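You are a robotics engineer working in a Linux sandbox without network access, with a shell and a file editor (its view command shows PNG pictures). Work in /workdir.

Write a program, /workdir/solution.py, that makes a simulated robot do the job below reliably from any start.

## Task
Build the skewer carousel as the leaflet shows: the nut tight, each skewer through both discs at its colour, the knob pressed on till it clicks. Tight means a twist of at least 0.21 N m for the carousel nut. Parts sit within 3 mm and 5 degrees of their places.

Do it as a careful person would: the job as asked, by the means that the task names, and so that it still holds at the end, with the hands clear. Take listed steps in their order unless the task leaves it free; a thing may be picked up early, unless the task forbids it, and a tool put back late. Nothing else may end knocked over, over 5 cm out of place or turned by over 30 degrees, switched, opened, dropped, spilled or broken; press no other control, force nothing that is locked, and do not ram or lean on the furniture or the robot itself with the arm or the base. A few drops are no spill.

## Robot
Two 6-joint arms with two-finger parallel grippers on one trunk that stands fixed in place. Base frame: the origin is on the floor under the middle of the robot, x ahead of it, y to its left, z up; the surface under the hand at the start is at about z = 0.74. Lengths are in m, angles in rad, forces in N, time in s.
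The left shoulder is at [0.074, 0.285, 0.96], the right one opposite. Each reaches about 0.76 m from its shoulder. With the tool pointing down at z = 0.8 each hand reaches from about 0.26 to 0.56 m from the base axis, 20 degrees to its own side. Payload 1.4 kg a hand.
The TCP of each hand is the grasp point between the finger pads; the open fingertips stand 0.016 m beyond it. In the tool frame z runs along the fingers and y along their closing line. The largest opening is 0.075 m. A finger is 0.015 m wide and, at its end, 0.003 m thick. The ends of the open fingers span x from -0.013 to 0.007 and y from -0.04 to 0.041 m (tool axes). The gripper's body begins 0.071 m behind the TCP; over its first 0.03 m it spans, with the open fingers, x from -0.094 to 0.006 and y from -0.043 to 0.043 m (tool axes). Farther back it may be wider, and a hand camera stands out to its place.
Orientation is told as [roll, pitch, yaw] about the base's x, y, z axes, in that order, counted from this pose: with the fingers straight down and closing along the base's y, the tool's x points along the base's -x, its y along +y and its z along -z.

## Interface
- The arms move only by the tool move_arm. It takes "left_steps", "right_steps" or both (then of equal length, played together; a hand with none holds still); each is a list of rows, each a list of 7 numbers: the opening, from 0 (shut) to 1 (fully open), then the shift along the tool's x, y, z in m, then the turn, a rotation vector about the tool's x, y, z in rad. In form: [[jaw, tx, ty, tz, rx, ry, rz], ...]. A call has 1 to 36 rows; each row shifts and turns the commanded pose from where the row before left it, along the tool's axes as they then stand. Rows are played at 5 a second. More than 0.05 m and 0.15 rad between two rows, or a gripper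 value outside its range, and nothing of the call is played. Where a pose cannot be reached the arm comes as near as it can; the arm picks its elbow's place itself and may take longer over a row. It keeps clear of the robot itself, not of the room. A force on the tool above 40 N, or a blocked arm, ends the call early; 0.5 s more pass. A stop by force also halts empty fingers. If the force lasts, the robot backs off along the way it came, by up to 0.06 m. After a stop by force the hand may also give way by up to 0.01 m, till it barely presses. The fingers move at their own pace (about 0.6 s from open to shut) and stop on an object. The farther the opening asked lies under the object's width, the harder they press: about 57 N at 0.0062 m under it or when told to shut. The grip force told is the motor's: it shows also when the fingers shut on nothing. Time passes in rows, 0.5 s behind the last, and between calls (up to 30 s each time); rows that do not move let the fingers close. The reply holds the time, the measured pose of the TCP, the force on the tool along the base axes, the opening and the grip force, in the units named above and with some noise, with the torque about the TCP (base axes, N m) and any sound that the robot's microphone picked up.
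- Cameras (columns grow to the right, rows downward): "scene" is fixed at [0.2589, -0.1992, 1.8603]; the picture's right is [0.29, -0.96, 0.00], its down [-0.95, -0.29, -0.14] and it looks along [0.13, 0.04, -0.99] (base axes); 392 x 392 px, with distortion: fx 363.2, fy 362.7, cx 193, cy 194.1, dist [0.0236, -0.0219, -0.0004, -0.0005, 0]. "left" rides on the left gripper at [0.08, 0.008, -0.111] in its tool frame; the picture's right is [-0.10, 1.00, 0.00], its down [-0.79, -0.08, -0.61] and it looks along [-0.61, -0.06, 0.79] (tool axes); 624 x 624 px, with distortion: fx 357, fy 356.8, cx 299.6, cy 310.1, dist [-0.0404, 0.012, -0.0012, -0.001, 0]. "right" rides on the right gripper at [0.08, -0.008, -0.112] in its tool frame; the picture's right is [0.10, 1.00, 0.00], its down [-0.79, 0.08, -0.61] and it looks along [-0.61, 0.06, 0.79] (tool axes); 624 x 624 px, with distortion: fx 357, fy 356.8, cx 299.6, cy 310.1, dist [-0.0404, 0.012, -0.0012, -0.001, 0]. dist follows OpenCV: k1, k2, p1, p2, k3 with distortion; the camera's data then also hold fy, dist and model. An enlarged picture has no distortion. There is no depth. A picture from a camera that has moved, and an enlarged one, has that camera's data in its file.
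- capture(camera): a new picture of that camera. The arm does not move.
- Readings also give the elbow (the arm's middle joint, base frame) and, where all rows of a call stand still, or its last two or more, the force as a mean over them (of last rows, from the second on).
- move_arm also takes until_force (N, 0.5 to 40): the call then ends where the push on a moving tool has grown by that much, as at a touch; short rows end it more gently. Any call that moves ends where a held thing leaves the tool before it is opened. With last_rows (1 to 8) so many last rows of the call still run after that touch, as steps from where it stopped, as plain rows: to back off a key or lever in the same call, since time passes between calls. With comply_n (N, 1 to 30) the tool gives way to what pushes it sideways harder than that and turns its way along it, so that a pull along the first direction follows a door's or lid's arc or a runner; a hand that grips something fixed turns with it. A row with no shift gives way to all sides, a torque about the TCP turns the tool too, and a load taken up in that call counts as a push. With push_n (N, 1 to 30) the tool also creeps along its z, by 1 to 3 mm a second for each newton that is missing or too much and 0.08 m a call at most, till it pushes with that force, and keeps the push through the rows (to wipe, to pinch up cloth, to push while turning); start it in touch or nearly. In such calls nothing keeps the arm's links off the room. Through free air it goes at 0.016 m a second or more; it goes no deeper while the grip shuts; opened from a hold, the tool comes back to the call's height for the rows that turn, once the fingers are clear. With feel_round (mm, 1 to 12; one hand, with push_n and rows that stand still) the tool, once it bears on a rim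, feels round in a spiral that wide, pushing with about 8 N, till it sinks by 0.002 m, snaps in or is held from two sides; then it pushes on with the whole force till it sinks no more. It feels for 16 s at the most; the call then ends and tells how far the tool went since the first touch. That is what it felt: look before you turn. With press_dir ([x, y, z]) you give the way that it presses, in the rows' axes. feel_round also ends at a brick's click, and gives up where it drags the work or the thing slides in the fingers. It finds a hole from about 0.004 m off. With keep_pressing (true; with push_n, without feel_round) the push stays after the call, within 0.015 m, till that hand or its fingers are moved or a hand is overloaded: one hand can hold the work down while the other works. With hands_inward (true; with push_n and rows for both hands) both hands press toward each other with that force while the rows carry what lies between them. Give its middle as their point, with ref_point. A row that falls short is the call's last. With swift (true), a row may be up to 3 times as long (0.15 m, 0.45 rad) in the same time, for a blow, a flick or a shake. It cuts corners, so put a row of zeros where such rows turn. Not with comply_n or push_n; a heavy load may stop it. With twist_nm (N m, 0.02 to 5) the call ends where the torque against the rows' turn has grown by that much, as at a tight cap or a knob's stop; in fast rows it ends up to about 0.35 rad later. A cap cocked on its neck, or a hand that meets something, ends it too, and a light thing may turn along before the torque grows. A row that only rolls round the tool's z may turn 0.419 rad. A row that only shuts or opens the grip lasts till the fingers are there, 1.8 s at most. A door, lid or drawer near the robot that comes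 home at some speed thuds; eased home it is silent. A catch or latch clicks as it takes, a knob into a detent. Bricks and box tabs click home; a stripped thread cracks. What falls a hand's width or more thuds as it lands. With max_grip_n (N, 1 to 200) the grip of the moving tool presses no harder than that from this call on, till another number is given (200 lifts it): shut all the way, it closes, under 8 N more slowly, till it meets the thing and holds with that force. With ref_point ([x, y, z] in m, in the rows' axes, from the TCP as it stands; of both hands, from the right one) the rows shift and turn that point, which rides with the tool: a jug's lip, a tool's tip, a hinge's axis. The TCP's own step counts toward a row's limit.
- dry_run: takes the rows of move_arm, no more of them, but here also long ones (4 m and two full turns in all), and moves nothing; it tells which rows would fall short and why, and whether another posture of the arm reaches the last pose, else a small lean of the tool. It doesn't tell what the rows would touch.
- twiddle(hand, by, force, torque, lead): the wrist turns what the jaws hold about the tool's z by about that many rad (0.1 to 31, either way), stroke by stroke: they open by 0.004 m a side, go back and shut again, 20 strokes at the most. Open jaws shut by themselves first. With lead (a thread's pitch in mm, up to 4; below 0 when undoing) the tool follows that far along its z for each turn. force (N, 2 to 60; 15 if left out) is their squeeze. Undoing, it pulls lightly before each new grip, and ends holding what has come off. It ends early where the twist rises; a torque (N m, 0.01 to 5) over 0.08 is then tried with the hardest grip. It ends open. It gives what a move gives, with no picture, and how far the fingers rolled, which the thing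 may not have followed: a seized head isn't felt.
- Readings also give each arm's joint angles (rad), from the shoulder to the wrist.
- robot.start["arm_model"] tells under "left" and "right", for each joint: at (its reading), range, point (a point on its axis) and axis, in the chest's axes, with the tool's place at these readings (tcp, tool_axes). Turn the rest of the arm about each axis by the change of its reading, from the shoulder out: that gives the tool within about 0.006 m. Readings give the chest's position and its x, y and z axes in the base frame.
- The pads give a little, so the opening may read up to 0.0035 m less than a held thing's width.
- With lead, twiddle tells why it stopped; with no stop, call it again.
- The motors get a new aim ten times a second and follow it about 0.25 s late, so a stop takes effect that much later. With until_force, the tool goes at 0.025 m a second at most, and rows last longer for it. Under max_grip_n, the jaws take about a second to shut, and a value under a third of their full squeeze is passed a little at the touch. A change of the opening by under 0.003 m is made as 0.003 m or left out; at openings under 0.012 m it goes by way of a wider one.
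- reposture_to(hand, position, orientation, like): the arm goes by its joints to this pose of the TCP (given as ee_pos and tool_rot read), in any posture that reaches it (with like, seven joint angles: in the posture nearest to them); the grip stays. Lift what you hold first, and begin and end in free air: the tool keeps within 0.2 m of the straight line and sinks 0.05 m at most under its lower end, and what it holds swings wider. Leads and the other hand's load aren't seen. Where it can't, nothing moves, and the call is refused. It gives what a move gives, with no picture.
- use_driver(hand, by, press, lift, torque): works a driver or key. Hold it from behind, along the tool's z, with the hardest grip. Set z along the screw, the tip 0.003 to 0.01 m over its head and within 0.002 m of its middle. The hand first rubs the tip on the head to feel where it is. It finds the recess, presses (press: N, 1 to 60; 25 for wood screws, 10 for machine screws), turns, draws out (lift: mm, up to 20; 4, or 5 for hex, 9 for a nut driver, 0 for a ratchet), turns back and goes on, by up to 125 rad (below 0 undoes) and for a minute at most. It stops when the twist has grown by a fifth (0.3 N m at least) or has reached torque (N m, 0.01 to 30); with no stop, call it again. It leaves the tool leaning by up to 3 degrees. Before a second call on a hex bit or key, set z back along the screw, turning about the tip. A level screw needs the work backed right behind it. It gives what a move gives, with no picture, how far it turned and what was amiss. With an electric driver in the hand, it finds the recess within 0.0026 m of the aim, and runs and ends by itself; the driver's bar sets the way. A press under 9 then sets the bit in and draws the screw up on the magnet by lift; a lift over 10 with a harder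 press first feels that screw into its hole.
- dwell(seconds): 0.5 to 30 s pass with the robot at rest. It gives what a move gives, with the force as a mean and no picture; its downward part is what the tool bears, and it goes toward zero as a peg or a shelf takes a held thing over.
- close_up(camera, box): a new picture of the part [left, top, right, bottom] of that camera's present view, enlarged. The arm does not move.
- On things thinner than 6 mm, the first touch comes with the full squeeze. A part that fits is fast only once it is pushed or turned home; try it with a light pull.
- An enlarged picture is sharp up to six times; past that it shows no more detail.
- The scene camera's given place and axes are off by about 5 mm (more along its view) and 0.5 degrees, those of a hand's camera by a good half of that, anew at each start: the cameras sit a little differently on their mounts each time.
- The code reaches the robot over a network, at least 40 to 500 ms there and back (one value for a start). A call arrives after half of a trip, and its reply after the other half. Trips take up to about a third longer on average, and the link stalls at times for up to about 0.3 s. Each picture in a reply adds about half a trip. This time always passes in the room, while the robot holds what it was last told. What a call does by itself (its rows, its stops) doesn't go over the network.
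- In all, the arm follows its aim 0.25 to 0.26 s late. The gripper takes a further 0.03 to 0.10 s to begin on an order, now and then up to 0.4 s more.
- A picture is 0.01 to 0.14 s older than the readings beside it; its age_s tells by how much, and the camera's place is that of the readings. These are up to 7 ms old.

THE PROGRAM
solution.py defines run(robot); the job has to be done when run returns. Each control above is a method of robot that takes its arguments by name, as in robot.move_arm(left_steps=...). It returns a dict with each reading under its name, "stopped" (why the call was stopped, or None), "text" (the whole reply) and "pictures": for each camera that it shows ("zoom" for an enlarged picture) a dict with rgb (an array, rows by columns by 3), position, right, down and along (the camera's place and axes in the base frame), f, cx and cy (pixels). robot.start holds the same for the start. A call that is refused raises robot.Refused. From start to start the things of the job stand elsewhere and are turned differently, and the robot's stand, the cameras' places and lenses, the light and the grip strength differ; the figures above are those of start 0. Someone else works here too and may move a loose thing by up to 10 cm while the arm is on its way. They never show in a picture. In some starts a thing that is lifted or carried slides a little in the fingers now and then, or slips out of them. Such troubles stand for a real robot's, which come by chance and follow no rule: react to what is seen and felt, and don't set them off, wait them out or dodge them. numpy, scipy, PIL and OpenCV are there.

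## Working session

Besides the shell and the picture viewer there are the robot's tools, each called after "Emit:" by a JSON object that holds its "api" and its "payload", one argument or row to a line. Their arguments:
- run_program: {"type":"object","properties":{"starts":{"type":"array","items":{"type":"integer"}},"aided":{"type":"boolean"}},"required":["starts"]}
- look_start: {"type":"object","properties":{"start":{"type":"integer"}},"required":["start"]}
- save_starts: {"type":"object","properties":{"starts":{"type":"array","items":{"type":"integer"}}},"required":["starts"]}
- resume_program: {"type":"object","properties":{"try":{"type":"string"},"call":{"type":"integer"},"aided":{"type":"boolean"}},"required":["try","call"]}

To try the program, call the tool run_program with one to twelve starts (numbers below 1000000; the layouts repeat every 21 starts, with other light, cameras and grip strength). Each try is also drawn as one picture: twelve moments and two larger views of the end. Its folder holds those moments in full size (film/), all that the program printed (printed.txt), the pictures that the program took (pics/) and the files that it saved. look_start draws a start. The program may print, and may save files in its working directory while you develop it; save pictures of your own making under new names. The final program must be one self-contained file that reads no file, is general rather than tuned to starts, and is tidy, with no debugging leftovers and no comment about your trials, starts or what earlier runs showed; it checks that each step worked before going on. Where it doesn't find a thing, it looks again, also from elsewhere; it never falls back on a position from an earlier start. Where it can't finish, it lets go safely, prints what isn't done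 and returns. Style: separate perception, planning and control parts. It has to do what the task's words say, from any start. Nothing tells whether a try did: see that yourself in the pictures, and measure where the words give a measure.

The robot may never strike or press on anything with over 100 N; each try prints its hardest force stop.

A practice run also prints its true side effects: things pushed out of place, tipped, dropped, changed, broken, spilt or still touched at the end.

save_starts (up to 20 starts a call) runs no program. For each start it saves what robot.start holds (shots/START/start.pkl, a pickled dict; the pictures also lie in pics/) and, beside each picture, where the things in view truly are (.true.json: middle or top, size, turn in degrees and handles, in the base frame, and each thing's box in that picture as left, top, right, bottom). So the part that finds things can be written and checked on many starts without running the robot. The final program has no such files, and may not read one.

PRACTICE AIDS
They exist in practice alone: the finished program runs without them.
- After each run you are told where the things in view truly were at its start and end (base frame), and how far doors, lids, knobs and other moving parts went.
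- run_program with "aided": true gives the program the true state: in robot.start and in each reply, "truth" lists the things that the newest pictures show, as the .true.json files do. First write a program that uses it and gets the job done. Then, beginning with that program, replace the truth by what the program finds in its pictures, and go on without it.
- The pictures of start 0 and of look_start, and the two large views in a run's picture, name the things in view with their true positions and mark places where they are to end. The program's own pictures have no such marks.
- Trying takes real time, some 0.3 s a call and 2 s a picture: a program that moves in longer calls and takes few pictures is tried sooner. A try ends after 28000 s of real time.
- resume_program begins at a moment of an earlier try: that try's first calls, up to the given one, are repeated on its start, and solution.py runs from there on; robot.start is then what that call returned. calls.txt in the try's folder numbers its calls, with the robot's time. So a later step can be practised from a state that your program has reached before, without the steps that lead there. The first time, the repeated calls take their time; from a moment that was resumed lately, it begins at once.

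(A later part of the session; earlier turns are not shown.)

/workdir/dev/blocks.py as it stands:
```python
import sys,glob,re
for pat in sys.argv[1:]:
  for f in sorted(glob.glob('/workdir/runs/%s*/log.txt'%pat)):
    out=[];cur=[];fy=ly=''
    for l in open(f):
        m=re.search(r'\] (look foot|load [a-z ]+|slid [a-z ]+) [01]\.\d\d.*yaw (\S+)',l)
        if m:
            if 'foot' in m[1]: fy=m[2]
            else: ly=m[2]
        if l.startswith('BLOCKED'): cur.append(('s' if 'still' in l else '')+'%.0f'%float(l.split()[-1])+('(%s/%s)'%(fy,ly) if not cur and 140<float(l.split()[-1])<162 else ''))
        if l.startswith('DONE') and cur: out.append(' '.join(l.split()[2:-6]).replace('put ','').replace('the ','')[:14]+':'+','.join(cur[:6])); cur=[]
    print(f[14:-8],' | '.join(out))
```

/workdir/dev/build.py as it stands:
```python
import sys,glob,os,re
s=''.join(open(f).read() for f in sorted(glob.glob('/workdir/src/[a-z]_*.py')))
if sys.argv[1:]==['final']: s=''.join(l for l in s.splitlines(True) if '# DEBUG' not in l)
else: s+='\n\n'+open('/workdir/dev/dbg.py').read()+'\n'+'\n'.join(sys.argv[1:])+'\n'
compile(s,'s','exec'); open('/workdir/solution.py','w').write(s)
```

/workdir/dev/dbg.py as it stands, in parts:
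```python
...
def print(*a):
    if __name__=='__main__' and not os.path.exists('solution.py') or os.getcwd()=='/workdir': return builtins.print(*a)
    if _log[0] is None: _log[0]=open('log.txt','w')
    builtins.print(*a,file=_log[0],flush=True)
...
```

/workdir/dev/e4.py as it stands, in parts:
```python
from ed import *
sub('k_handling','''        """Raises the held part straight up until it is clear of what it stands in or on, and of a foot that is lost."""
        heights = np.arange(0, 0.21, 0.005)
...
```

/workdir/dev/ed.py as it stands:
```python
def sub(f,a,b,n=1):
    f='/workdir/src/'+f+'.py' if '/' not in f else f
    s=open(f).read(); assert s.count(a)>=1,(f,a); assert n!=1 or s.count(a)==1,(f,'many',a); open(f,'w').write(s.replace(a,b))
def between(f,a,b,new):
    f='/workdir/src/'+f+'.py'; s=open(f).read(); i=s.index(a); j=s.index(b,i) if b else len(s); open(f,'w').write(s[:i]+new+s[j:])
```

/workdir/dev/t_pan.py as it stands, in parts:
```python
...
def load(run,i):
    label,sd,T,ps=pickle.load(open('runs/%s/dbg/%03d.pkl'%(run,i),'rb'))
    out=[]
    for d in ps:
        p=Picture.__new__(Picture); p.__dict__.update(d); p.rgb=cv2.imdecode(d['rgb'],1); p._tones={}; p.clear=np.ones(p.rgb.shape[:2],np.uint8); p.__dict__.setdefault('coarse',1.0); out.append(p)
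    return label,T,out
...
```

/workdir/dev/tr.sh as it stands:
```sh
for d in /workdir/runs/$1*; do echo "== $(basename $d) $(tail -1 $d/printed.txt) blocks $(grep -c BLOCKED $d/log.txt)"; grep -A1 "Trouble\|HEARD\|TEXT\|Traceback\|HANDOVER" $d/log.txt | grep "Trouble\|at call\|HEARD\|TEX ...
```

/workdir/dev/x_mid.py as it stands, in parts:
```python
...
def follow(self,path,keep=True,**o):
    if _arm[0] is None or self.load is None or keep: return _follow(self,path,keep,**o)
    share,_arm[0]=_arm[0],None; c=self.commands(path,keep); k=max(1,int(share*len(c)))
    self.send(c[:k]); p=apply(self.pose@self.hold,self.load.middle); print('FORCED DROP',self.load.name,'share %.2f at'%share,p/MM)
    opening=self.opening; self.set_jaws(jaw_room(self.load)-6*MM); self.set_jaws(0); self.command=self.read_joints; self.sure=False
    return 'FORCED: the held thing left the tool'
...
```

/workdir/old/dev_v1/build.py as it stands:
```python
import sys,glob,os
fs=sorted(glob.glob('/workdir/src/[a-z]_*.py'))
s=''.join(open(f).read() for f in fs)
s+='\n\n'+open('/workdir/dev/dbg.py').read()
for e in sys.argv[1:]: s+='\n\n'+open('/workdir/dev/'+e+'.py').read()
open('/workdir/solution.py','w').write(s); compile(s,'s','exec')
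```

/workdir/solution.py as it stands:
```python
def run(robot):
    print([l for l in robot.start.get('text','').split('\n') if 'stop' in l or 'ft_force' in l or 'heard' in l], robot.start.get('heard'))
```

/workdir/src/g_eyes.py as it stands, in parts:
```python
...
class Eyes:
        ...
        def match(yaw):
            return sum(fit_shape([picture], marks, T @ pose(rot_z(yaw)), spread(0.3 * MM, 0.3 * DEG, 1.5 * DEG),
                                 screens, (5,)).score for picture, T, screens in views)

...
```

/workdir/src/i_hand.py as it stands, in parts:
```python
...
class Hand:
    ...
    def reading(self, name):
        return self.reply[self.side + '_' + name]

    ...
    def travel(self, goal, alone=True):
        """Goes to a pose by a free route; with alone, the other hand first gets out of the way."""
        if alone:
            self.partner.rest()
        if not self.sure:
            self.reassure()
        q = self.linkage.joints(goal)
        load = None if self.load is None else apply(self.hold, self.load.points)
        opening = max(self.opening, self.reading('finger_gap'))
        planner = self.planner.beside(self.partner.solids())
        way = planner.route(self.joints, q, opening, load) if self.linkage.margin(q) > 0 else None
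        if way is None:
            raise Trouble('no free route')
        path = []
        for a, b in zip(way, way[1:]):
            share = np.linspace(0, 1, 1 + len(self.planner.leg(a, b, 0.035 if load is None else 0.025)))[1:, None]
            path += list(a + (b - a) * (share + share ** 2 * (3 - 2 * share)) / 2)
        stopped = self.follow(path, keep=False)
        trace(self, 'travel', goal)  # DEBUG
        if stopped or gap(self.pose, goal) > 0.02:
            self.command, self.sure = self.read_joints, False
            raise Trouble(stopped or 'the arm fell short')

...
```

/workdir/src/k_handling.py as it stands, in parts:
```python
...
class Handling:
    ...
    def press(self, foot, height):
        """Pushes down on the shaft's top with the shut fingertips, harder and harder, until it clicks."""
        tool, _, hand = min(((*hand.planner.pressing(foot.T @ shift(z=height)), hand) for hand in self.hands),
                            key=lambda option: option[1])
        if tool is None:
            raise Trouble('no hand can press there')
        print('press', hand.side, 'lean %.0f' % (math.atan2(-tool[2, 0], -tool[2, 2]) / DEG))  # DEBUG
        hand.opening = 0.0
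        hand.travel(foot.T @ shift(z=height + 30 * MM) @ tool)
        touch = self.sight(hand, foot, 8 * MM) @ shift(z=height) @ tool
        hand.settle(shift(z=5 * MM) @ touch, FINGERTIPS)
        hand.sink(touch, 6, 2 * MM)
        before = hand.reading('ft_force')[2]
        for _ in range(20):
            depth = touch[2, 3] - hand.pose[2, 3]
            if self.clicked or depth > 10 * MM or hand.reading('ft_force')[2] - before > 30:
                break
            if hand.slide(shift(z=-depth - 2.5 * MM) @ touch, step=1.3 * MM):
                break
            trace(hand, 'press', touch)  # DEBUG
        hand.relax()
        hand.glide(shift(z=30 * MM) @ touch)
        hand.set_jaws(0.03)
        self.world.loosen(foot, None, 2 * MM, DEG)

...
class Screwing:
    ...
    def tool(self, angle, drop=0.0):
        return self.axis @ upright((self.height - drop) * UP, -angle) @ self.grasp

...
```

```bash
cd /workdir/dev; python3 - <<'E'
from ed import *
sub('k_handling','''        before = hand.reading('ft_force')[2]
        for _ in range(20):''','''        for _ in range(20):''')
sub('k_handling',"hand.reading('ft_force')[2] - before > 30","hand.reading('ft_force')[2] > 32")
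E
cd ..; python3 dev/build.py MAX_FAILS=14; df -h /workdir | tail -1; du -sh runs
```

```text
/dev/vda        252G   18G   64G  23% /
17G	runs
```

Emit:
{"api": "run_program", "payload": {
  "starts": [3001,3004,3007,3010,3013],
  "aided": true
}}

```text
start 3001: the program ran to its end; ended at 1876 s after 1087 calls; force stops 0; side effects: none; picture: runs/078_start3001/film.png
truly, at the start (base frame, m): carousel foot middle [0.517, 0.051, 0.835], turned -91.0 degrees; drip pan middle [0.321, -0.158, 0.758], turned -1.0 degrees; short spacer middle [0.469, 0.432, 0.756], turned -69.0 degrees; silver skewer disc middle [0.526, 0.254, 0.758], turned -88.0 degrees; long spacer middle [0.553, 0.382, 0.778], turned -179.0 degrees; black skewer disc middle [0.36, 0.25, 0.758], turned -88.0 degrees; brass collar middle [0.347, 0.411, 0.755], turned -34.0 degrees; red skewer middle [0.334, -0.327, 0.809], turned -88.0 degrees; green skewer middle [0.405, -0.325, 0.809], turned -88.0 degrees; red skewer middle [0.369, -0.326, 0.809], turned -88.0 degrees; green skewer middle [0.513, -0.321, 0.809], turned -88.0 degrees; red skewer middle [0.441, -0.324, 0.809], turned -88.0 degrees; green skewer middle [0.549, -0.32, 0.809], turned -88.0 degrees; red skewer middle [0.477, -0.322, 0.809], turned -88.0 degrees; green skewer middle [0.585, -0.319, 0.809], turned -88.0 degrees; carousel nut middle [0.51, -0.15, 0.755], turned -112.0 degrees
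truly, at the end (base frame, m): carousel foot middle [0.387, 0.017, 0.835], turned -97.0 degrees; drip pan middle [0.387, 0.017, 0.762], turned -8.0 degrees; short spacer middle [0.387, 0.017, 0.78], turned -98.0 degrees; silver skewer disc middle [0.387, 0.017, 0.798], turned -98.0 degrees; long spacer middle [0.387, 0.017, 0.838], turned 173.0 degrees; black skewer disc middle [0.387, 0.017, 0.878], turned -98.0 degrees; brass collar middle [0.387, 0.017, 0.895], turned -97.0 degrees; red skewer middle [0.331, 0.024, 0.833], turned -33.0 degrees; green skewer middle [0.432, 0.05, 0.833], turned -52.0 degrees; red skewer middle [0.379, -0.039, 0.833], turned -37.0 degrees; green skewer middle [0.342, -0.017, 0.833], turned -36.0 degrees; red skewer middle [0.442, 0.008, 0.833], turned -68.0 degrees; green skewer middle [0.421, -0.028, 0.833], turned -51.0 degrees; red skewer middle [0.395, 0.072, 0.833], turned -33.0 degrees; green skewer middle [0.354, 0.062, 0.833], turned -32.0 degrees; carousel nut middle [0.387, 0.017, 0.909], turned 74.0 degrees
steps done 20 fails 1 calls 1087 real 1172 cpu 136 MB 535

start 3004: the program ran to its end; ended at 1400 s after 894 calls; force stops 0; side effects: none; picture: runs/078_start3004/film.png
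truly, at the start (base frame, m): carousel foot middle [0.459, -0.022, 0.835], turned -177.0 degrees; drip pan middle [0.352, -0.272, 0.758], turned -104.0 degrees; short spacer middle [0.444, 0.395, 0.756], turned 172.0 degrees; silver skewer disc middle [0.532, 0.218, 0.758], turned -89.0 degrees; long spacer middle [0.508, 0.336, 0.778], turned -56.0 degrees; black skewer disc middle [0.366, 0.214, 0.758], turned -89.0 degrees; brass collar middle [0.368, 0.404, 0.753], turned 22.0 degrees; red skewer middle [0.349, -0.397, 0.809], turned -88.0 degrees; green skewer middle [0.421, -0.395, 0.809], turned -88.0 degrees; red skewer middle [0.385, -0.396, 0.809], turned -88.0 degrees; green skewer middle [0.529, -0.392, 0.809], turned -88.0 degrees; red skewer middle [0.457, -0.394, 0.809], turned -88.0 degrees; green skewer middle [0.565, -0.391, 0.809], turned -88.0 degrees; red skewer middle [0.493, -0.393, 0.809], turned -88.0 degrees; green skewer middle [0.601, -0.39, 0.809], turned -88.0 degrees; carousel nut middle [0.595, -0.211, 0.755], turned -72.0 degrees
truly, at the end (base frame, m): carousel foot middle [0.402, 0.003, 0.835], turned -172.0 degrees; drip pan middle [0.402, 0.003, 0.762], turned -82.0 degrees; short spacer middle [0.402, 0.003, 0.78], turned 98.0 degrees; silver skewer disc middle [0.402, 0.003, 0.798], turned -82.0 degrees; long spacer middle [0.402, 0.003, 0.838], turned -82.0 degrees; black skewer disc middle [0.402, 0.003, 0.878], turned -83.0 degrees; brass collar middle [0.402, 0.003, 0.895], turned -82.0 degrees; red skewer middle [0.347, -0.005, 0.833], turned -22.0 degrees; green skewer middle [0.446, -0.033, 0.833], turned -51.0 degrees; red skewer middle [0.459, 0.009, 0.833], turned -36.0 degrees; green skewer middle [0.437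, 0.046, 0.833], turned -36.0 degrees; red skewer middle [0.409, -0.054, 0.833], turned -36.0 degrees; green skewer middle [0.358, 0.036, 0.833], turned -36.0 degrees; red skewer middle [0.396, 0.057, 0.833], turned -51.0 degrees; green skewer middle [0.368, -0.042, 0.833], turned -36.0 degrees; carousel nut middle [0.402, 0.003, 0.909], turned -45.0 degrees
steps done 20 fails 0 calls 894 real 909 cpu 112 MB 530

start 3007: the program ran to its end; ended at 1581 s after 948 calls; force stops 0; side effects: none; picture: runs/078_start3007/film.png
truly, at the start (base frame, m): carousel foot middle [0.476, -0.012, 0.835], turned -86.0 degrees; drip pan middle [0.394, -0.255, 0.758], turned -85.0 degrees; short spacer middle [0.477, 0.34, 0.756], turned -90.0 degrees; silver skewer disc middle [0.544, 0.207, 0.758], turned -94.0 degrees; long spacer middle [0.59, 0.428, 0.754], turned 177.0 degrees; black skewer disc middle [0.359, 0.222, 0.758], turned 58.0 degrees; brass collar middle [0.327, 0.371, 0.755], turned 137.0 degrees; red skewer middle [0.343, -0.407, 0.809], turned -85.0 degrees; green skewer middle [0.414, -0.401, 0.809], turned -85.0 degrees; red skewer middle [0.378, -0.404, 0.809], turned -85.0 degrees; green skewer middle [0.522, -0.392, 0.809], turned -85.0 degrees; red skewer middle [0.45, -0.398, 0.809], turned -85.0 degrees; green skewer middle [0.558, -0.39, 0.809], turned -85.0 degrees; red skewer middle [0.486, -0.395, 0.809], turned -85.0 degrees; green skewer middle [0.594, -0.387, 0.809], turned -85.0 degrees; carousel nut middle [0.598, -0.181, 0.755], turned 2.0 degrees
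truly, at the end (base frame, m): carousel foot middle [0.402, -0.005, 0.835], turned -86.0 degrees; drip pan middle [0.402, -0.005, 0.762], turned -86.0 degrees; short spacer middle [0.403, -0.005, 0.78], turned -176.0 degrees; silver skewer disc middle [0.403, -0.005, 0.798], turned -87.0 degrees; long spacer middle [0.403, -0.005, 0.838], turned 3.0 degrees; black skewer disc middle [0.402, -0.005, 0.878], turned 2.0 degrees; brass collar middle [0.403, -0.005, 0.895], turned 3.0 degrees; red skewer middle [0.347, -0.008, 0.833], turned -20.0 degrees; green skewer middle [0.442, -0.044, 0.833], turned -38.0 degrees; red skewer middle [0.404, -0.061, 0.833], turned -23.0 degrees; green skewer middle [0.44, 0.036, 0.833], turned -38.0 degrees; red skewer middle [0.459, -0.004, 0.833], turned -39.0 degrees; green skewer middle [0.362, 0.032, 0.833], turned -24.0 degrees; red skewer middle [0.401, 0.05, 0.833], turned -4.0 degrees; green skewer middle [0.364, -0.046, 0.833], turned -39.0 degrees; carousel nut middle [0.402, -0.005, 0.909], turned -4.0 degrees
steps done 20 fails 0 calls 948 real 948 cpu 117 MB 528

start 3010: the program ran to its end; ended at 1688 s after 944 calls; force stops 0; side effects: none; picture: runs/078_start3010/film.png
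truly, at the start (base frame, m): carousel foot middle [0.529, 0.033, 0.835], turned 176.0 degrees; drip pan middle [0.379, -0.23, 0.758], turned 176.0 degrees; short spacer middle [0.388, 0.381, 0.756], turned 154.0 degrees; silver skewer disc middle [0.538, 0.247, 0.758], turned -90.0 degrees; long spacer middle [0.609, 0.382, 0.778], turned -157.0 degrees; black skewer disc middle [0.372, 0.248, 0.758], turned -90.0 degrees; brass collar middle [0.346, 0.447, 0.751], turned -115.0 degrees; red skewer middle [0.348, -0.344, 0.809], turned -95.0 degrees; green skewer middle [0.419, -0.35, 0.809], turned -95.0 degrees; red skewer middle [0.383, -0.347, 0.809], turned -95.0 degrees; green skewer middle [0.527, -0.36, 0.809], turned -95.0 degrees; red skewer middle [0.455, -0.354, 0.809], turned -95.0 degrees; green skewer middle [0.563, -0.364, 0.809], turned -95.0 degrees; red skewer middle [0.491, -0.357, 0.809], turned -95.0 degrees; green skewer middle [0.599, -0.367, 0.809], turned -95.0 degrees; carousel nut middle [0.555, -0.151, 0.755], turned -13.0 degrees
truly, at the end (base frame, m): carousel foot middle [0.404, 0.001, 0.835], turned 175.0 degrees; drip pan middle [0.405, 0.001, 0.762], turned 175.0 degrees; short spacer middle [0.404, 0.001, 0.78], turned 85.0 degrees; silver skewer disc middle [0.404, 0.001, 0.798], turned -96.0 degrees; black skewer disc middle [0.404, 0.001, 0.878], turned -97.0 degrees; brass collar middle [0.404, 0.001, 0.895], turned 83.0 degrees; red skewer middle [0.46, -0.006, 0.833], turned -55.0 degrees; green skewer middle [0.448, 0.035, 0.833], turned -57.0 degrees; red skewer middle [0.412, 0.057, 0.833], turned -41.0 degrees; green skewer middle [0.371, 0.045, 0.833], turned -45.0 degrees; red skewer middle [0.349, 0.007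, 0.833], turned -42.0 degrees; green skewer middle [0.36, -0.034, 0.833], turned -42.0 degrees; red skewer middle [0.398, -0.055, 0.833], turned -41.0 degrees; green skewer middle [0.439, -0.044, 0.833], turned -55.0 degrees; carousel nut middle [0.404, 0.001, 0.909], turned 26.0 degrees; lifting knob middle [0.404, 0.001, 0.933], turned 112.0 degrees
steps done 20 fails 1 calls 944 real 1000 cpu 119 MB 530

start 3013: the program ran to its end; ended at 1587 s after 916 calls; force stops 0; side effects: none; picture: runs/078_start3013/film.png
truly, at the start (base frame, m): carousel foot middle [0.424, -0.067, 0.835], turned 91.0 degrees; drip pan middle [0.409, -0.322, 0.758], turned -171.0 degrees; short spacer middle [0.392, 0.29, 0.756], turned 37.0 degrees; silver skewer disc middle [0.547, 0.135, 0.758], turned -91.0 degrees; long spacer middle [0.609, 0.268, 0.778], turned -148.0 degrees; black skewer disc middle [0.365, 0.147, 0.758], turned -153.0 degrees; brass collar middle [0.492, 0.332, 0.752], turned -143.0 degrees; red skewer middle [0.352, -0.439, 0.809], turned -90.0 degrees; green skewer middle [0.424, -0.44, 0.809], turned -90.0 degrees; red skewer middle [0.388, -0.44, 0.809], turned -90.0 degrees; green skewer middle [0.532, -0.441, 0.809], turned -90.0 degrees; red skewer middle [0.46, -0.44, 0.809], turned -90.0 degrees; green skewer middle [0.568, -0.441, 0.809], turned -90.0 degrees; red skewer middle [0.496, -0.44, 0.809], turned -90.0 degrees; green skewer middle [0.604, -0.441, 0.809], turned -90.0 degrees; carousel nut middle [0.63, -0.229, 0.755], turned 3.0 degrees
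truly, at the end (base frame, m): carousel foot middle [0.382, -0.052, 0.835], turned 96.0 degrees; drip pan middle [0.382, -0.052, 0.762], turned -84.0 degrees; short spacer middle [0.382, -0.052, 0.78], turned 6.0 degrees; silver skewer disc middle [0.382, -0.052, 0.798], turned -84.0 degrees; black skewer disc middle [0.382, -0.052, 0.878], turned -174.0 degrees; brass collar middle [0.382, -0.052, 0.895], turned 95.0 degrees; red skewer middle [0.327, -0.058, 0.833], turned -10.0 degrees; green skewer middle [0.425, -0.086, 0.833], turned -42.0 degrees; red skewer middle [0.437, -0.047, 0.833], turned -25.0 degrees; green skewer middle [0.418, -0.009, 0.833], turned -28.0 degrees; red skewer middle [0.388, -0.109, 0.833], turned -42.0 degrees; green skewer middle [0.34, -0.016, 0.833], turned -28.0 degrees; red skewer middle [0.378, 0.003, 0.833], turned 3.0 degrees; green skewer middle [0.347, -0.095, 0.833], turned -39.0 degrees; carousel nut middle [0.382, -0.052, 0.909], turned 13.0 degrees; lifting knob middle [0.382, -0.052, 0.933], turned 64.0 degrees
steps done 20 fails 0 calls 916 real 946 cpu 120 MB 549
```

```bash
cd /workdir; bash dev/tr.sh 078; python3 dev/blocks.py 078 | tail -20 | cut -c1-200
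```

```text
== 078_start3001 steps done 20 fails 1 calls 1087 real 1172 cpu 136 MB 535 blocks 15
   TEXT call 396 stopped in row 6 (right hand): the held thing left the tool; the commanded pose is now the measured one
Trouble at "put the nut on": stopped in row 6 (right hand): the held thing left the tool; the commanded pose is now the measured one
   at call 396 travel < put_in < install < attempt
   HEARD snap at call 1083 t=1864
== 078_start3004 steps done 20 fails 0 calls 894 real 909 cpu 112 MB 530 blocks 2
   HEARD snap at call 888 t=1387
== 078_start3007 steps done 20 fails 0 calls 948 real 948 cpu 117 MB 528 blocks 1
pick long spacer left HANDOVER  cost 0.6 lean 95 at [581.2 398.6 751.1] tilt 90
   HEARD snap at call 942 t=1568
== 078_start3010 steps done 20 fails 1 calls 944 real 1000 cpu 119 MB 530 blocks 4
Trouble at "put the nut on": the nut is not where it was
   at call 338 sight < grip < pick_up < install < attempt
   HEARD snap at call 938 t=1674
== 078_start3013 steps done 20 fails 0 calls 916 real 946 cpu 120 MB 549 blocks 4
   HEARD snap at call 911 t=1575
078_start3001 drip pan:148(1.7/-1.5) | brass collar:154(-0.7/0.5) | red skewer 1:130 | red skewer 2:131 | red skewer 4:132 | green skewer 3:131,132,132 | knob:190,189,189,189,189,189
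078_start3004 long spacer:153(-0.8/0.9) | nut:190
078_start3007 green skewer 3:132
078_start3010 nut:190,190,190 | green skewer 3:131
078_start3013 red skewer 1:131,131 | green skewer 4:131 | knob:190
```

```bash
cd /workdir; for f in $(grep -l "TEXT.*held thing left" runs/*/log.txt); do r=$(echo $f | cut -d/ -f2); grep -n "TEXT.*held thing left" $f | cut -d: -f1 | while read n; do echo "$r | $(head -$n $f | grep "^pick " | tail -1 | cut -c6-40) | $(tail -n +$n $f | grep -m1 "at call" | cut -c4-70) | $(tail -1 runs/$r/printed.txt | cut -c1-24)"; done; done; n=$(grep -n "held thing left" runs/078_start3001/log.txt | head -1 | cut -d: -f1); sed -n "$((n-5)),$((n+22))p" runs/078_start3001/log.txt | cut -c1-170
```

```text
038_start67 | black disc left direct cost 0.6 lea | at call 312 travel < put_in < install < attempt | steps done 19 fails 2 ca
038_start67 | brass collar left direct cost 1.0 l | at call 370 glide < lift < pick_up < install < attempt | steps done 19 fails 2 ca
043_start34 | long spacer left direct  cost 0.2 l | at call 230 glide < lift < pick_up < install < attempt | steps done 6 fails 8 cal
053_start55 | long spacer left direct  cost 0.2 l | at call 284 glide < lift < pick_up < install < attempt | steps done 12 fails 11 c
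061_start1034 | long spacer left direct  cost 0.2 l | at call 599 travel < put_in < install < attempt | steps done 20 fails 3 ca
061_start97 | drip pan left direct  cost 0.1 lean | at call 155 glide < lift < pick_up < install < attempt | steps done 20 fails 1 ca
066_start97 | short spacer left direct  cost 0.8  | at call 236 travel < put_in < install < attempt | steps done 2 fails 8 cal
068_start2107 | drip pan left direct  cost 0.2 lean | at call 196 travel < put_in < put < install < attempt | steps done 1 fails 7 cal
071_start1034 | drip pan left direct  cost 0.0 lean |  | 
072_start1034 | silver disc left direct  cost 0.4 l |  | 
073_start1034 | brass collar left direct  cost 0.6  |  | 
078_start3001 | nut right direct  cost 0.2 lean 25  | at call 396 travel < put_in < install < attempt | steps done 20 fails 1 ca
  [114 c386 r] look nut 0.68 tilt 1.7 err [-8.6 -0.4 -0.1] yaw 22.3 true tilt 0 change [-0.1 -0.6 -0.6] [ 0.4 -0.2 -0.1]
    c391 r sink off [0.3 0.5 3.7] rot 0.2 F [-2.2 -1.6  0.7] Mz 0.06 gap 43.7
    c392 r sink off [ 0.4  0.5 -0.1] rot 0.2 F [-0.5  0.4  1.1] Mz 0.04 gap 43.7
    c393 r shut off [ 0.5  0.5 -0.3] rot 0.3 F [-2.3 -0.3  3.6] Mz -0.01 gap 28.3
  [115 c395 r] load nut 0.65 tilt 1.7 err [-9.1  1.3 -1.5] yaw 22.5 true tilt 0 change [ 1.4 -0.2 -0.6] [ 0.1 -0.5  0. ]
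   TEXT call 396 stopped in row 6 (right hand): the held thing left the tool; the commanded pose is now the measured one
    c396 r travel off [ 123.1 -167.1 -103. ] rot 21.9 F [-1.  -1.3 -2.5] Mz 0.02 gap 0.0 STOP
Trouble at "put the nut on": stopped in row 6 (right hand): the held thing left the tool; the commanded pose is now the measured one
   at call 396 travel < put_in < install < attempt
    c403 r travel off [1.  0.6 0.7] rot 0.6 F [-4.4 -2.5 -1.4] Mz 0.01 gap 14.0
    c405 r travel off [-1.2 -0.7 -0.8] rot 0.7 F [3.9 1.7 1.1] Mz -0.08 gap 14.0
    c407 r travel off [ 0.2 -0.4  0.6] rot 0.7 F [-1.6 -0.2 -0.1] Mz -0.03 gap 14.0
    c409 r travel off [-1.5  1.3  1. ] rot 0.6 F [-4.  -1.7  0.3] Mz 0.05 gap 14.0
  [116 c410 r] first nut 0.67 tilt 1.7 err [-8.5  0.6  0.6] yaw 34.6 true tilt 0
    c411 r travel off [ 0.4 -0.8 -0.2] rot 0.8 F [4.3 0.5 0.3] Mz -0.05 gap 14.0
   pairs nut 1 0.67 0.67 | nut 61 0.49 0.38 | nut 27 0.46 0.42
   believe low 8 hue 0.97 apart 1.0 2.7
  [117 c412 r] found nut 0.67 tilt 1.7 err [-8.5  0.6  0.6] yaw 34.6 true tilt 0
  [118 c412 r] found nut 0.67 tilt 2.6 err [-8.5  0.2  1.3] yaw 34.6 true tilt 0
pick nut right direct  cost 0.1 lean 25 at [ 505.4 -167.6  748.2] tilt 2
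    c413 r travel off [-2.3  1.1 -1.6] rot 0.7 F [ 4.6  1.9 -0.4] Mz 0.04 gap 44.1
  [119 c414 r] look nut 0.68 tilt 2.2 err [-8.3 -0.7  0. ] yaw 34.3 true tilt 0 change [ 0.  -1.1 -0.7] [ 0.3  0.5 -0.3]
  [120 c416 r] look nut 0.70 tilt 1.8 err [-8.5 -0.   0.2] yaw 34.5 true tilt 0 change [-0.1 -0.1 -0.2] [ 0.  -0.2 -0. ]
    c419 r sink off [-0.8  1.   0.5] rot 0.5 F [-0.6  0.3  0.9] Mz 0.05 gap 44.1
    c422 r shut off [-0.8 -1.2 -1.5] rot 0.3 F [-0.1  0.   1. ] Mz -0.05 gap 29.0
  [121 c424 r] load nut 0.65 tilt 1.3 err [-9.7  0.3 -0.7] yaw 34.5 true tilt 0 change [ 1.3 -0.  -0.3] [ 0.6 -0.4 -0. ]
    c425 r travel off [-0.3 -1.7 -1.8] rot 0.4 F [-1.9 -1.9 -2.8] Mz 0.06 gap 29.0
  [122 c427 r] look foot 0.77 tilt 0.4 err [-7.8  2.7 -0.1] yaw -1.4 true tilt 0 change [-1.4  0.5  0. ] [-0.2  0.3 -0.8]
```

```bash
cd /workdir; for r in 066_start97 068_start2107; do echo == $r; tail -12 runs/$r/solution.py | cut -c1-160 | tail -5; grep "Trouble\|RESULT\|^pick\|HEARD\|TEXT" runs/$r/log.txt | cut -c1-170; done; n=$(grep -n "held thing left" runs/068_start2107/log.txt | head -1 | cut -d: -f1); sed -n "$((n-5)),$((n+22))p" runs/068_start2107/log.txt | cut -c1-170
```

```text
== 066_start97
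Handling.pass_bar_top=pbt; Handling.lower=lower; Handling.pick_up=pick
FORCE=0.5
SWING={PAN:3,BLACK_DISC:1}
STOP_AT=7
MAX_FAILS=20
pick drip pan left direct  cost 0.1 lean 50 at [ 367.6 -256.2  746.5] tilt 1
RESULT put down drip pan option 4
Trouble at "put the drip pan on": FORCED put down
pick drip pan left direct  cost 0.3 lean 50 at [369.9 477.1 740.6] tilt 0
RESULT drip pan ok calls 17 swing 2.1 e [-0.8 -2.2  0. ] 8.6
pick short spacer left direct  cost 0.8 lean 50 at [469.8 388.4 743.1] tilt 23
   TEXT call 236 stopped in row 13 (left hand): the held thing left the tool; the commanded pose is now the measured one
Trouble at "put the short spacer on": stopped in row 13 (left hand): the held thing left the tool; the commanded pose is now the measured one
Trouble at "put the short spacer on": no short spacer is to be seen
Trouble at "put the short spacer on": no short spacer is to be seen
Trouble at "put the short spacer on": no short spacer is to be seen
Trouble at "put the short spacer on": no short spacer is to be seen
Trouble at "put the short spacer on": no short spacer is to be seen
Trouble at "put the short spacer on": no short spacer is to be seen
== 068_start2107
N_MID=3
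SHARE=(0.25,0.75)
SEED=0
STOP_AT=8
MAX_FAILS=9
pick drip pan left direct  cost 0.1 lean 50 at [ 365.5 -229.8  744.4] tilt 1
   HEARD thud at call 158 t=468
Trouble at "put the drip pan on": FORCED: the held thing left the tool
pick drip pan left direct  cost 0.2 lean 50 at [250.2 -91.2 742. ] tilt 0
   HEARD thud at call 196 t=558
   TEXT call 196 stopped in row 23 (left hand): the held thing left the tool; the commanded pose is now the measured one
Trouble at "put the drip pan on": stopped in row 23 (left hand): the held thing left the tool; the commanded pose is now the measured one
Trouble at "put the drip pan on": no drip pan is to be seen
Trouble at "put the drip pan on": no drip pan is to be seen
Trouble at "put the drip pan on": no drip pan is to be seen
Trouble at "put the drip pan on": no drip pan is to be seen
Trouble at "put the drip pan on": no drip pan is to be seen
    c154 l shut off [-0.  -0.3  0.6] rot 0.3 F [0.  2.9 3.7] Mz -0.02 gap 31.3
  [64 c156 l] load drip pan 0.73 tilt 1.5 err [-9.  0.  2.] yaw 0.8 true tilt 2 change [ 0.5 -0.3  0.3] [0.2 0.1 0. ]
FORCED DROP drip pan share 0.59 at [287.3 -90.1 972.2]
   HEARD thud at call 158 t=468
    c159 l travel off [-104.2 -104.    14.8] rot 7.0 F [-0.3  0.4 -1.2] Mz 0.05 gap 0.0
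Trouble at "put the drip pan on": FORCED: the held thing left the tool
   at call 159 travel < put_in < put < install < attempt
    c167 l travel off [-0.2 -0.5  0.2] rot 0.3 F [0.7 0.7 1.3] Mz 0.01 gap 14.0
    c169 r travel off [-1.8 -0.8  1.7] rot 0.3 F [-1.7 -2.6 -0.9] Mz -0.02 gap 75.0
    c171 r travel off [ 0.3 -0.2  0.8] rot 0.3 F [1.3 1.  1.2] Mz -0.07 gap 75.0
    c173 r travel off [-0.8 -0.   0.8] rot 0.4 F [-1.4 -0.9 -1.5] Mz -0.02 gap 75.0
    c175 r travel off [-0.4 -0.4  1.4] rot 0.6 F [1.4 0.2 0.1] Mz 0.00 gap 75.0
  [65 c176 r] first drip pan 0.63 tilt 0.4 err [-9.1  4.1  2.3] yaw 18.7 true tilt 0
    c177 r travel off [-0.2 -0.4  1.3] rot 0.5 F [1.  1.8 0.5] Mz -0.04 gap 75.0
   pairs drip pan 0 0.63 0.83 | drip pan 2 0.45 0.83
   believe low 2 hue 1.00 apart 3.0 0.8
  [66 c178 r] found drip pan 0.64 tilt 0.3 err [-9.1  4.1  2.3] yaw 0.7 true tilt 0
  [67 c178 r] found drip pan 0.83 tilt 0.4 err [-8.1  1.3  1.7] yaw 0.8 true tilt 0
    c179 r travel off [-0.7 -0.1  0.8] rot 0.4 F [-2.1 -2.  -0.6] Mz 0.03 gap 75.0
  [68 c180 r] look drip pan 0.80 tilt 0.1 err [-9.1  2.8  2.3] yaw 1.0 true tilt 0 change [-0.4  0.7  0.8] [-0.1  0.1  0.3]
pick drip pan left direct  cost 0.2 lean 50 at [250.2 -91.2 742. ] tilt 0
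    c182 r travel off [-1.2 -1.   0.4] rot 0.3 F [ 0.8 -3.1  1.6] Mz 0.05 gap 75.0
    c184 l travel off [-0.8  0.2  0.6] rot 0.2 F [-0.3  0.1  2.3] Mz 0.04 gap 46.0
  [69 c185 l] look drip pan 0.80 tilt 0.7 err [-8.7 -1.8  3.7] yaw 0.3 true tilt 0 change [ 1.4 -4.6  1.7] [-0.7 -0.  -0.7]
  [70 c187 l] look drip pan 0.72 tilt 0.6 err [-11.    0.3   2.9] yaw 0.7 true tilt 0 change [ 0.2 -1.3  1.2] [-0.3 -0.  -0.3]
    c190 l sink off [ 0.4 -0.1  1.4] rot 0.2 F [-0.8  0.8  2.5] Mz -0.02 gap 46.0
    c193 l shut off [ 0.1 -1.3  0.2] rot 0.4 F [ 0.1 -0.5  0.5] Mz 0.00 gap 31.1
  [71 c195 l] load drip pan 0.71 tilt 1.3 err [-10.2   0.2   2.8] yaw 0.7 true tilt 2 change [ 1.3 -1.3  0.6] [ 0.1 -0.4 -0. ]
```

```bash
cd /workdir/dev; python3 - <<'E'
from ed import *
sub('i_hand','''        stopped = self.follow(path, keep=False)
''','''        if load is not None: X = (self.linkage.tool(np.array(path)) @ self.hold)[:, :3, 3] / MM; print('ROUTE', self.load.name, 'nodes', len(way), 'rows', len(path), 'from', X[0], 'to', X[-1], 'min x %.0f max z %.0f' % (X[:, 0].min(), X[:, 2].max()))  # DEBUG
        stopped = self.follow(path, keep=False)
''')
E
cd ..; python3 dev/build.py MAX_FAILS=14
```

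```text
(no output)
```

Emit:
{"api": "run_program", "payload": {
  "starts": [3015,3016,3018,3020,3023],
  "aided": true
}}

```text
start 3015: the program ran to its end; ended at 1741 s after 881 calls; force stops 0; side effects: none; picture: runs/079_start3015/film.png
truly, at the start (base frame, m): carousel foot middle [0.408, -0.012, 0.835], turned -87.0 degrees; drip pan middle [0.281, -0.279, 0.758], turned 65.0 degrees; short spacer middle [0.28, 0.395, 0.754], turned -169.0 degrees; silver skewer disc middle [0.498, 0.204, 0.758], turned -90.0 degrees; long spacer middle [0.568, 0.373, 0.778], turned -122.0 degrees; black skewer disc middle [0.332, 0.204, 0.758], turned -90.0 degrees; brass collar middle [0.443, 0.397, 0.753], turned 21.0 degrees; red skewer middle [0.283, -0.409, 0.809], turned -90.0 degrees; green skewer middle [0.355, -0.41, 0.809], turned -90.0 degrees; red skewer middle [0.319, -0.409, 0.809], turned -90.0 degrees; green skewer middle [0.463, -0.41, 0.809], turned -90.0 degrees; red skewer middle [0.391, -0.41, 0.809], turned -90.0 degrees; green skewer middle [0.499, -0.41, 0.809], turned -90.0 degrees; red skewer middle [0.427, -0.41, 0.809], turned -90.0 degrees; green skewer middle [0.535, -0.41, 0.809], turned -90.0 degrees; carousel nut middle [0.617, -0.253, 0.747], turned 102.0 degrees
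truly, at the end (base frame, m): carousel foot middle [0.409, -0.012, 0.835], turned -87.0 degrees; drip pan middle [0.409, -0.012, 0.762], turned 92.0 degrees; silver skewer disc middle [0.409, -0.013, 0.798], turned -88.0 degrees; long spacer middle [0.409, -0.013, 0.838], turned -178.0 degrees; black skewer disc middle [0.409, -0.013, 0.878], turned -88.0 degrees; brass collar middle [0.409, -0.012, 0.895], turned -89.0 degrees; red skewer middle [0.411, -0.069, 0.833], turned -29.0 degrees; green skewer middle [0.367, 0.025, 0.833], turned -31.0 degrees; red skewer middle [0.406, 0.043, 0.833], turned -46.0 degrees; green skewer middle [0.447, 0.028, 0.833], turned -31.0 degrees; red skewer middle [0.464, -0.011, 0.833], turned -47.0 degrees; green skewer middle [0.449, -0.052, 0.833], turned -44.0 degrees; red skewer middle [0.352, -0.015, 0.833], turned -30.0 degrees; green skewer middle [0.37, -0.055, 0.833], turned -43.0 degrees; carousel nut middle [0.409, -0.012, 0.909], turned 92.0 degrees; lifting knob middle [0.409, -0.012, 0.933], turned -94.0 degrees
steps done 20 fails 0 calls 881 real 1128 cpu 98 MB 515

start 3016: the program ran to its end; ended at 1527 s after 928 calls; force stops 0; side effects: none; picture: runs/079_start3016/film.png
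truly, at the start (base frame, m): carousel foot middle [0.494, -0.009, 0.835], turned -91.0 degrees; drip pan middle [0.369, -0.25, 0.758], turned -110.0 degrees; short spacer middle [0.465, 0.395, 0.753], turned 114.0 degrees; silver skewer disc middle [0.54, 0.207, 0.758], turned -86.0 degrees; long spacer middle [0.59, 0.375, 0.778], turned -21.0 degrees; black skewer disc middle [0.375, 0.195, 0.758], turned -86.0 degrees; brass collar middle [0.306, 0.299, 0.755], turned -37.0 degrees; red skewer middle [0.334, -0.385, 0.809], turned -88.0 degrees; green skewer middle [0.406, -0.382, 0.809], turned -88.0 degrees; red skewer middle [0.37, -0.383, 0.809], turned -88.0 degrees; green skewer middle [0.514, -0.379, 0.809], turned -88.0 degrees; red skewer middle [0.442, -0.381, 0.809], turned -88.0 degrees; green skewer middle [0.55, -0.377, 0.809], turned -88.0 degrees; red skewer middle [0.478, -0.38, 0.809], turned -88.0 degrees; green skewer middle [0.586, -0.376, 0.809], turned -88.0 degrees; carousel nut middle [0.638, -0.179, 0.747], turned -7.0 degrees
truly, at the end (base frame, m): carousel foot middle [0.388, -0.007, 0.835], turned -93.0 degrees; drip pan middle [0.388, -0.007, 0.762], turned -92.0 degrees; short spacer middle [0.388, -0.007, 0.78], turned -2.0 degrees; silver skewer disc middle [0.388, -0.007, 0.798], turned -92.0 degrees; long spacer middle [0.388, -0.007, 0.838], turned -93.0 degrees; black skewer disc middle [0.388, -0.007, 0.878], turned -93.0 degrees; brass collar middle [0.388, -0.007, 0.895], turned -3.0 degrees; red skewer middle [0.332, -0.006, 0.833], turned -18.0 degrees; green skewer middle [0.429, 0.029, 0.833], turned -47.0 degrees; red skewer middle [0.39, 0.048, 0.833], turned -17.0 degrees; green skewer middle [0.35, 0.033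, 0.833], turned -32.0 degrees; red skewer middle [0.443, -0.011, 0.833], turned -47.0 degrees; green skewer middle [0.346, -0.046, 0.833], turned -32.0 degrees; red skewer middle [0.385, -0.064, 0.833], turned -47.0 degrees; green skewer middle [0.426, -0.05, 0.833], turned -46.0 degrees; carousel nut middle [0.388, -0.007, 0.909], turned 37.0 degrees
steps done 20 fails 0 calls 928 real 986 cpu 97 MB 526

start 3018: the program ran to its end; ended at 1465 s after 909 calls; force stops 0; side effects: none; picture: runs/079_start3018/film.png
truly, at the start (base frame, m): carousel foot middle [0.423, 0.035, 0.835], turned -178.0 degrees; drip pan middle [0.41, -0.198, 0.758], turned 166.0 degrees; short spacer middle [0.451, 0.41, 0.756], turned -6.0 degrees; silver skewer disc middle [0.569, 0.256, 0.758], turned -107.0 degrees; long spacer middle [0.531, 0.442, 0.778], turned 125.0 degrees; black skewer disc middle [0.382, 0.259, 0.758], turned -89.0 degrees; brass collar middle [0.302, 0.444, 0.753], turned 167.0 degrees; red skewer middle [0.34, -0.329, 0.809], turned -90.0 degrees; green skewer middle [0.412, -0.329, 0.809], turned -90.0 degrees; red skewer middle [0.376, -0.329, 0.809], turned -90.0 degrees; green skewer middle [0.52, -0.329, 0.809], turned -90.0 degrees; red skewer middle [0.448, -0.329, 0.809], turned -90.0 degrees; green skewer middle [0.556, -0.329, 0.809], turned -90.0 degrees; red skewer middle [0.484, -0.329, 0.809], turned -90.0 degrees; green skewer middle [0.592, -0.329, 0.809], turned -90.0 degrees; carousel nut middle [0.558, -0.114, 0.755], turned -131.0 degrees
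truly, at the end (base frame, m): carousel foot middle [0.367, 0.022, 0.835], turned 179.0 degrees; drip pan middle [0.367, 0.022, 0.762], turned 180.0 degrees; short spacer middle [0.367, 0.022, 0.78], turned -90.0 degrees; silver skewer disc middle [0.367, 0.022, 0.798], turned 179.0 degrees; long spacer middle [0.367, 0.022, 0.838], turned 89.0 degrees; black skewer disc middle [0.367, 0.022, 0.878], turned -91.0 degrees; brass collar middle [0.367, 0.022, 0.895], turned -1.0 degrees; red skewer middle [0.366, -0.035, 0.833], turned -45.0 degrees; green skewer middle [0.326, -0.017, 0.833], turned -45.0 degrees; red skewer middle [0.31, 0.023, 0.833], turned -30.0 degrees; green skewer middle [0.405, -0.019, 0.833], turned -45.0 degrees; red skewer middle [0.367, 0.077, 0.833], turned -30.0 degrees; green skewer middle [0.329, 0.063, 0.833], turned -29.0 degrees; red skewer middle [0.423, 0.022, 0.833], turned -60.0 degrees; green skewer middle [0.407, 0.06, 0.833], turned -45.0 degrees; carousel nut middle [0.367, 0.022, 0.909], turned -141.0 degrees
steps done 20 fails 2 calls 909 real 954 cpu 104 MB 526

start 3020: the program ran to its end; ended at 1464 s after 884 calls; force stops 0; side effects: none; picture: runs/079_start3020/film.png
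truly, at the start (base frame, m): carousel foot middle [0.492, 0.147, 0.835], turned 180.0 degrees; drip pan middle [0.357, -0.097, 0.758], turned 83.0 degrees; short spacer middle [0.47, 0.533, 0.756], turned 42.0 degrees; silver skewer disc middle [0.561, 0.376, 0.758], turned -164.0 degrees; long spacer middle [0.582, 0.533, 0.778], turned -24.0 degrees; black skewer disc middle [0.376, 0.367, 0.758], turned -94.0 degrees; brass collar middle [0.402, 0.502, 0.755], turned -94.0 degrees; red skewer middle [0.358, -0.261, 0.809], turned -88.0 degrees; green skewer middle [0.43, -0.258, 0.809], turned -88.0 degrees; red skewer middle [0.394, -0.259, 0.809], turned -88.0 degrees; green skewer middle [0.538, -0.253, 0.809], turned -88.0 degrees; red skewer middle [0.466, -0.256, 0.809], turned -88.0 degrees; green skewer middle [0.574, -0.252, 0.809], turned -88.0 degrees; red skewer middle [0.502, -0.255, 0.809], turned -88.0 degrees; green skewer middle [0.61, -0.25, 0.809], turned -88.0 degrees; carousel nut middle [0.589, -0.047, 0.755], turned 66.0 degrees
truly, at the end (base frame, m): carousel foot middle [0.352, 0.089, 0.835], turned 178.0 degrees; drip pan middle [0.352, 0.089, 0.762], turned 88.0 degrees; short spacer middle [0.352, 0.089, 0.78], turned -2.0 degrees; silver skewer disc middle [0.352, 0.089, 0.798], turned 178.0 degrees; long spacer middle [0.352, 0.089, 0.838], turned -92.0 degrees; black skewer disc middle [0.352, 0.089, 0.878], turned 177.0 degrees; brass collar middle [0.352, 0.089, 0.895], turned 178.0 degrees; red skewer middle [0.407, 0.087, 0.833], turned -30.0 degrees; green skewer middle [0.393, 0.126, 0.833], turned -45.0 degrees; red skewer middle [0.356, 0.145, 0.833], turned -44.0 degrees; green skewer middle [0.315, 0.131, 0.833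], turned -44.0 degrees; red skewer middle [0.296, 0.092, 0.833], turned -30.0 degrees; green skewer middle [0.31, 0.051, 0.833], turned -45.0 degrees; red skewer middle [0.349, 0.032, 0.833], turned -45.0 degrees; green skewer middle [0.389, 0.047, 0.833], turned -46.0 degrees; carousel nut middle [0.352, 0.089, 0.909], turned 44.0 degrees
steps done 20 fails 0 calls 884 real 958 cpu 98 MB 516

start 3023: the program ran to its end; ended at 1530 s after 904 calls; force stops 0; side effects: none; picture: runs/079_start3023/film.png
truly, at the start (base frame, m): carousel foot middle [0.439, 0.108, 0.835], turned 177.0 degrees; drip pan middle [0.394, -0.137, 0.758], turned 137.0 degrees; short spacer middle [0.435, 0.443, 0.756], turned -90.0 degrees; silver skewer disc middle [0.522, 0.331, 0.758], turned -89.0 degrees; long spacer middle [0.69, 0.337, 0.77], turned -19.0 degrees; black skewer disc middle [0.356, 0.328, 0.758], turned -89.0 degrees; brass collar middle [0.33, 0.492, 0.755], turned 25.0 degrees; red skewer middle [0.357, -0.295, 0.809], turned -92.0 degrees; green skewer middle [0.429, -0.297, 0.809], turned -92.0 degrees; red skewer middle [0.393, -0.296, 0.809], turned -92.0 degrees; green skewer middle [0.537, -0.3, 0.809], turned -92.0 degrees; red skewer middle [0.465, -0.298, 0.809], turned -92.0 degrees; green skewer middle [0.573, -0.301, 0.809], turned -92.0 degrees; red skewer middle [0.501, -0.299, 0.809], turned -92.0 degrees; green skewer middle [0.609, -0.302, 0.809], turned -92.0 degrees; carousel nut middle [0.613, -0.13, 0.755], turned 123.0 degrees
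truly, at the end (base frame, m): carousel foot middle [0.359, 0.045, 0.835], turned 176.0 degrees; drip pan middle [0.359, 0.045, 0.762], turned 176.0 degrees; short spacer middle [0.36, 0.045, 0.78], turned 176.0 degrees; silver skewer disc middle [0.36, 0.045, 0.798], turned -94.0 degrees; black skewer disc middle [0.359, 0.045, 0.878], turned -96.0 degrees; brass collar middle [0.359, 0.045, 0.895], turned -95.0 degrees; red skewer middle [0.364, 0.1, 0.833], turned -35.0 degrees; green skewer middle [0.402, 0.079, 0.833], turned -65.0 degrees; red skewer middle [0.415, 0.038, 0.833], turned -65.0 degrees; green skewer middle [0.324, 0.087, 0.833], turned -36.0 degrees; red skewer middle [0.304, 0.049, 0.833], turned -35.0 degrees; green skewer middle [0.317, 0.008, 0.833], turned -36.0 degrees; red skewer middle [0.354, -0.012, 0.833], turned -36.0 degrees; green skewer middle [0.395, 0.0, 0.833], turned -51.0 degrees; carousel nut middle [0.359, 0.045, 0.909], turned 125.0 degrees; lifting knob middle [0.359, 0.045, 0.933], turned 110.0 degrees
steps done 20 fails 0 calls 904 real 967 cpu 97 MB 525
```

```bash
cd /workdir; bash dev/tr.sh 079; python3 - <<'E'
import re,glob,collections,numpy as np
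R=collections.defaultdict(list)
for f in sorted(glob.glob('runs/079*/log.txt')):
    for l in open(f):
        m=re.match(r'ROUTE (.*) nodes (\d+) rows (\d+) from \[(.*)\] to \[(.*)\] min x (\S+) max z (\S+)',l)
        if m:
            a,b=(np.array(m[k].split(),float) for k in (4,5)); n=m[1].replace('red ','').replace('green ','')
            R[n].append('%s/%s x%+.0f(%s) z%+.0f'%(m[2],m[3],float(m[6])-min(a[0],b[0]),m[6],float(m[7])-max(a[2],b[2])))
for n,v in R.items(): print(n,' | '.join(v[:10]))
E
```

```text
== 079_start3015 steps done 20 fails 0 calls 881 real 1128 cpu 98 MB 515 blocks 3
   HEARD snap at call 876 t=1727
== 079_start3016 steps done 20 fails 0 calls 928 real 986 cpu 97 MB 526 blocks 6
   HEARD snap at call 923 t=1515
== 079_start3018 steps done 20 fails 2 calls 909 real 954 cpu 104 MB 526 blocks 2
pick knob right HANDOVER  cost 0.3 lean 95 at [ 637.2 -181.9  744.3] tilt 55
Trouble at "put the knob on": the knob needs another grasp
   at call 818 hand_over < make_ready < install < attempt
pick knob right HANDOVER  cost 0.2 lean 95 at [ 638.1 -178.9  747.8] tilt 55
Trouble at "put the knob on": the knob is not where it was
   at call 824 sight < grip < pick_up < install < attempt
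pick knob right HANDOVER  cost 0.2 lean 135 at [ 647.9 -179.5  752.7] tilt 91
   HEARD snap at call 903 t=1451
== 079_start3020 steps done 20 fails 0 calls 884 real 958 cpu 98 MB 516 blocks 2
   HEARD snap at call 879 t=1452
== 079_start3023 steps done 20 fails 0 calls 904 real 967 cpu 97 MB 525 blocks 1
   HEARD snap at call 899 t=1517
drip pan 3/28 x+0(275) z+40 | 4/32 x-0(367) z+40 | 3/32 x-61(311) z+28 | 3/28 x-0(359) z+29 | 3/27 x-36(325) z+29
short spacer 2/31 x+0(285) z+0 | 3/28 x+0(392) z+0 | 3/30 x-0(370) z+0 | 2/36 x+0(356) z+0 | 3/31 x+0(358) z+0
silver disc 3/31 x-0(403) z+27 | 3/32 x-0(391) z+26 | 3/26 x-0(370) z+40 | 3/36 x+0(356) z+28 | 3/33 x+0(358) z+27
long spacer 2/23 x+0(403) z+0 | 2/23 x+0(391) z+0 | 2/29 x+0(370) z+0 | 2/34 x+0(356) z+0 | 2/34 x-0(358) z+0
black disc 3/30 x+0(330) z+30 | 3/30 x+0(383) z+26 | 3/40 x-36(334) z+0 | 3/33 x+0(356) z+26 | 3/37 x-37(305) z+30
brass collar 3/28 x+0(404) z+0 | 3/38 x+0(315) z+30 | 3/37 x-0(298) z+30 | 2/29 x+0(356) z+0 | 3/36 x-1(307) z+0
nut 2/22 x+0(404) z+0 | 2/25 x+0(392) z+0 | 3/21 x-0(371) z+0 | 3/39 x+0(356) z+3 | 2/24 x+0(359) z+0
skewer 2/32 x+0(386) z-0 | 3/37 x-0(277) z+30 | 3/45 x+0(312) z+30 | 3/34 x-49(298) z+30 | 2/21 x-0(444) z-0 | 3/33 x-23(419) z+52 | 3/29 x+0(365) z+40 | 3/39 x-32(316) z+30 | 2/26 x-0(447) z-0 | 3/38 x-27(347) z+30
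knob 3/24 x-0(403) z+0 | 2/19 x-0(391) z+0 | 2/5 x+0(637) z+0 | 2/45 x+0(300) z-0 | 2/8 x+0(309) z+0 | 3/20 x-0(355) z+0 | 2/24 x+0(360) z+0
```

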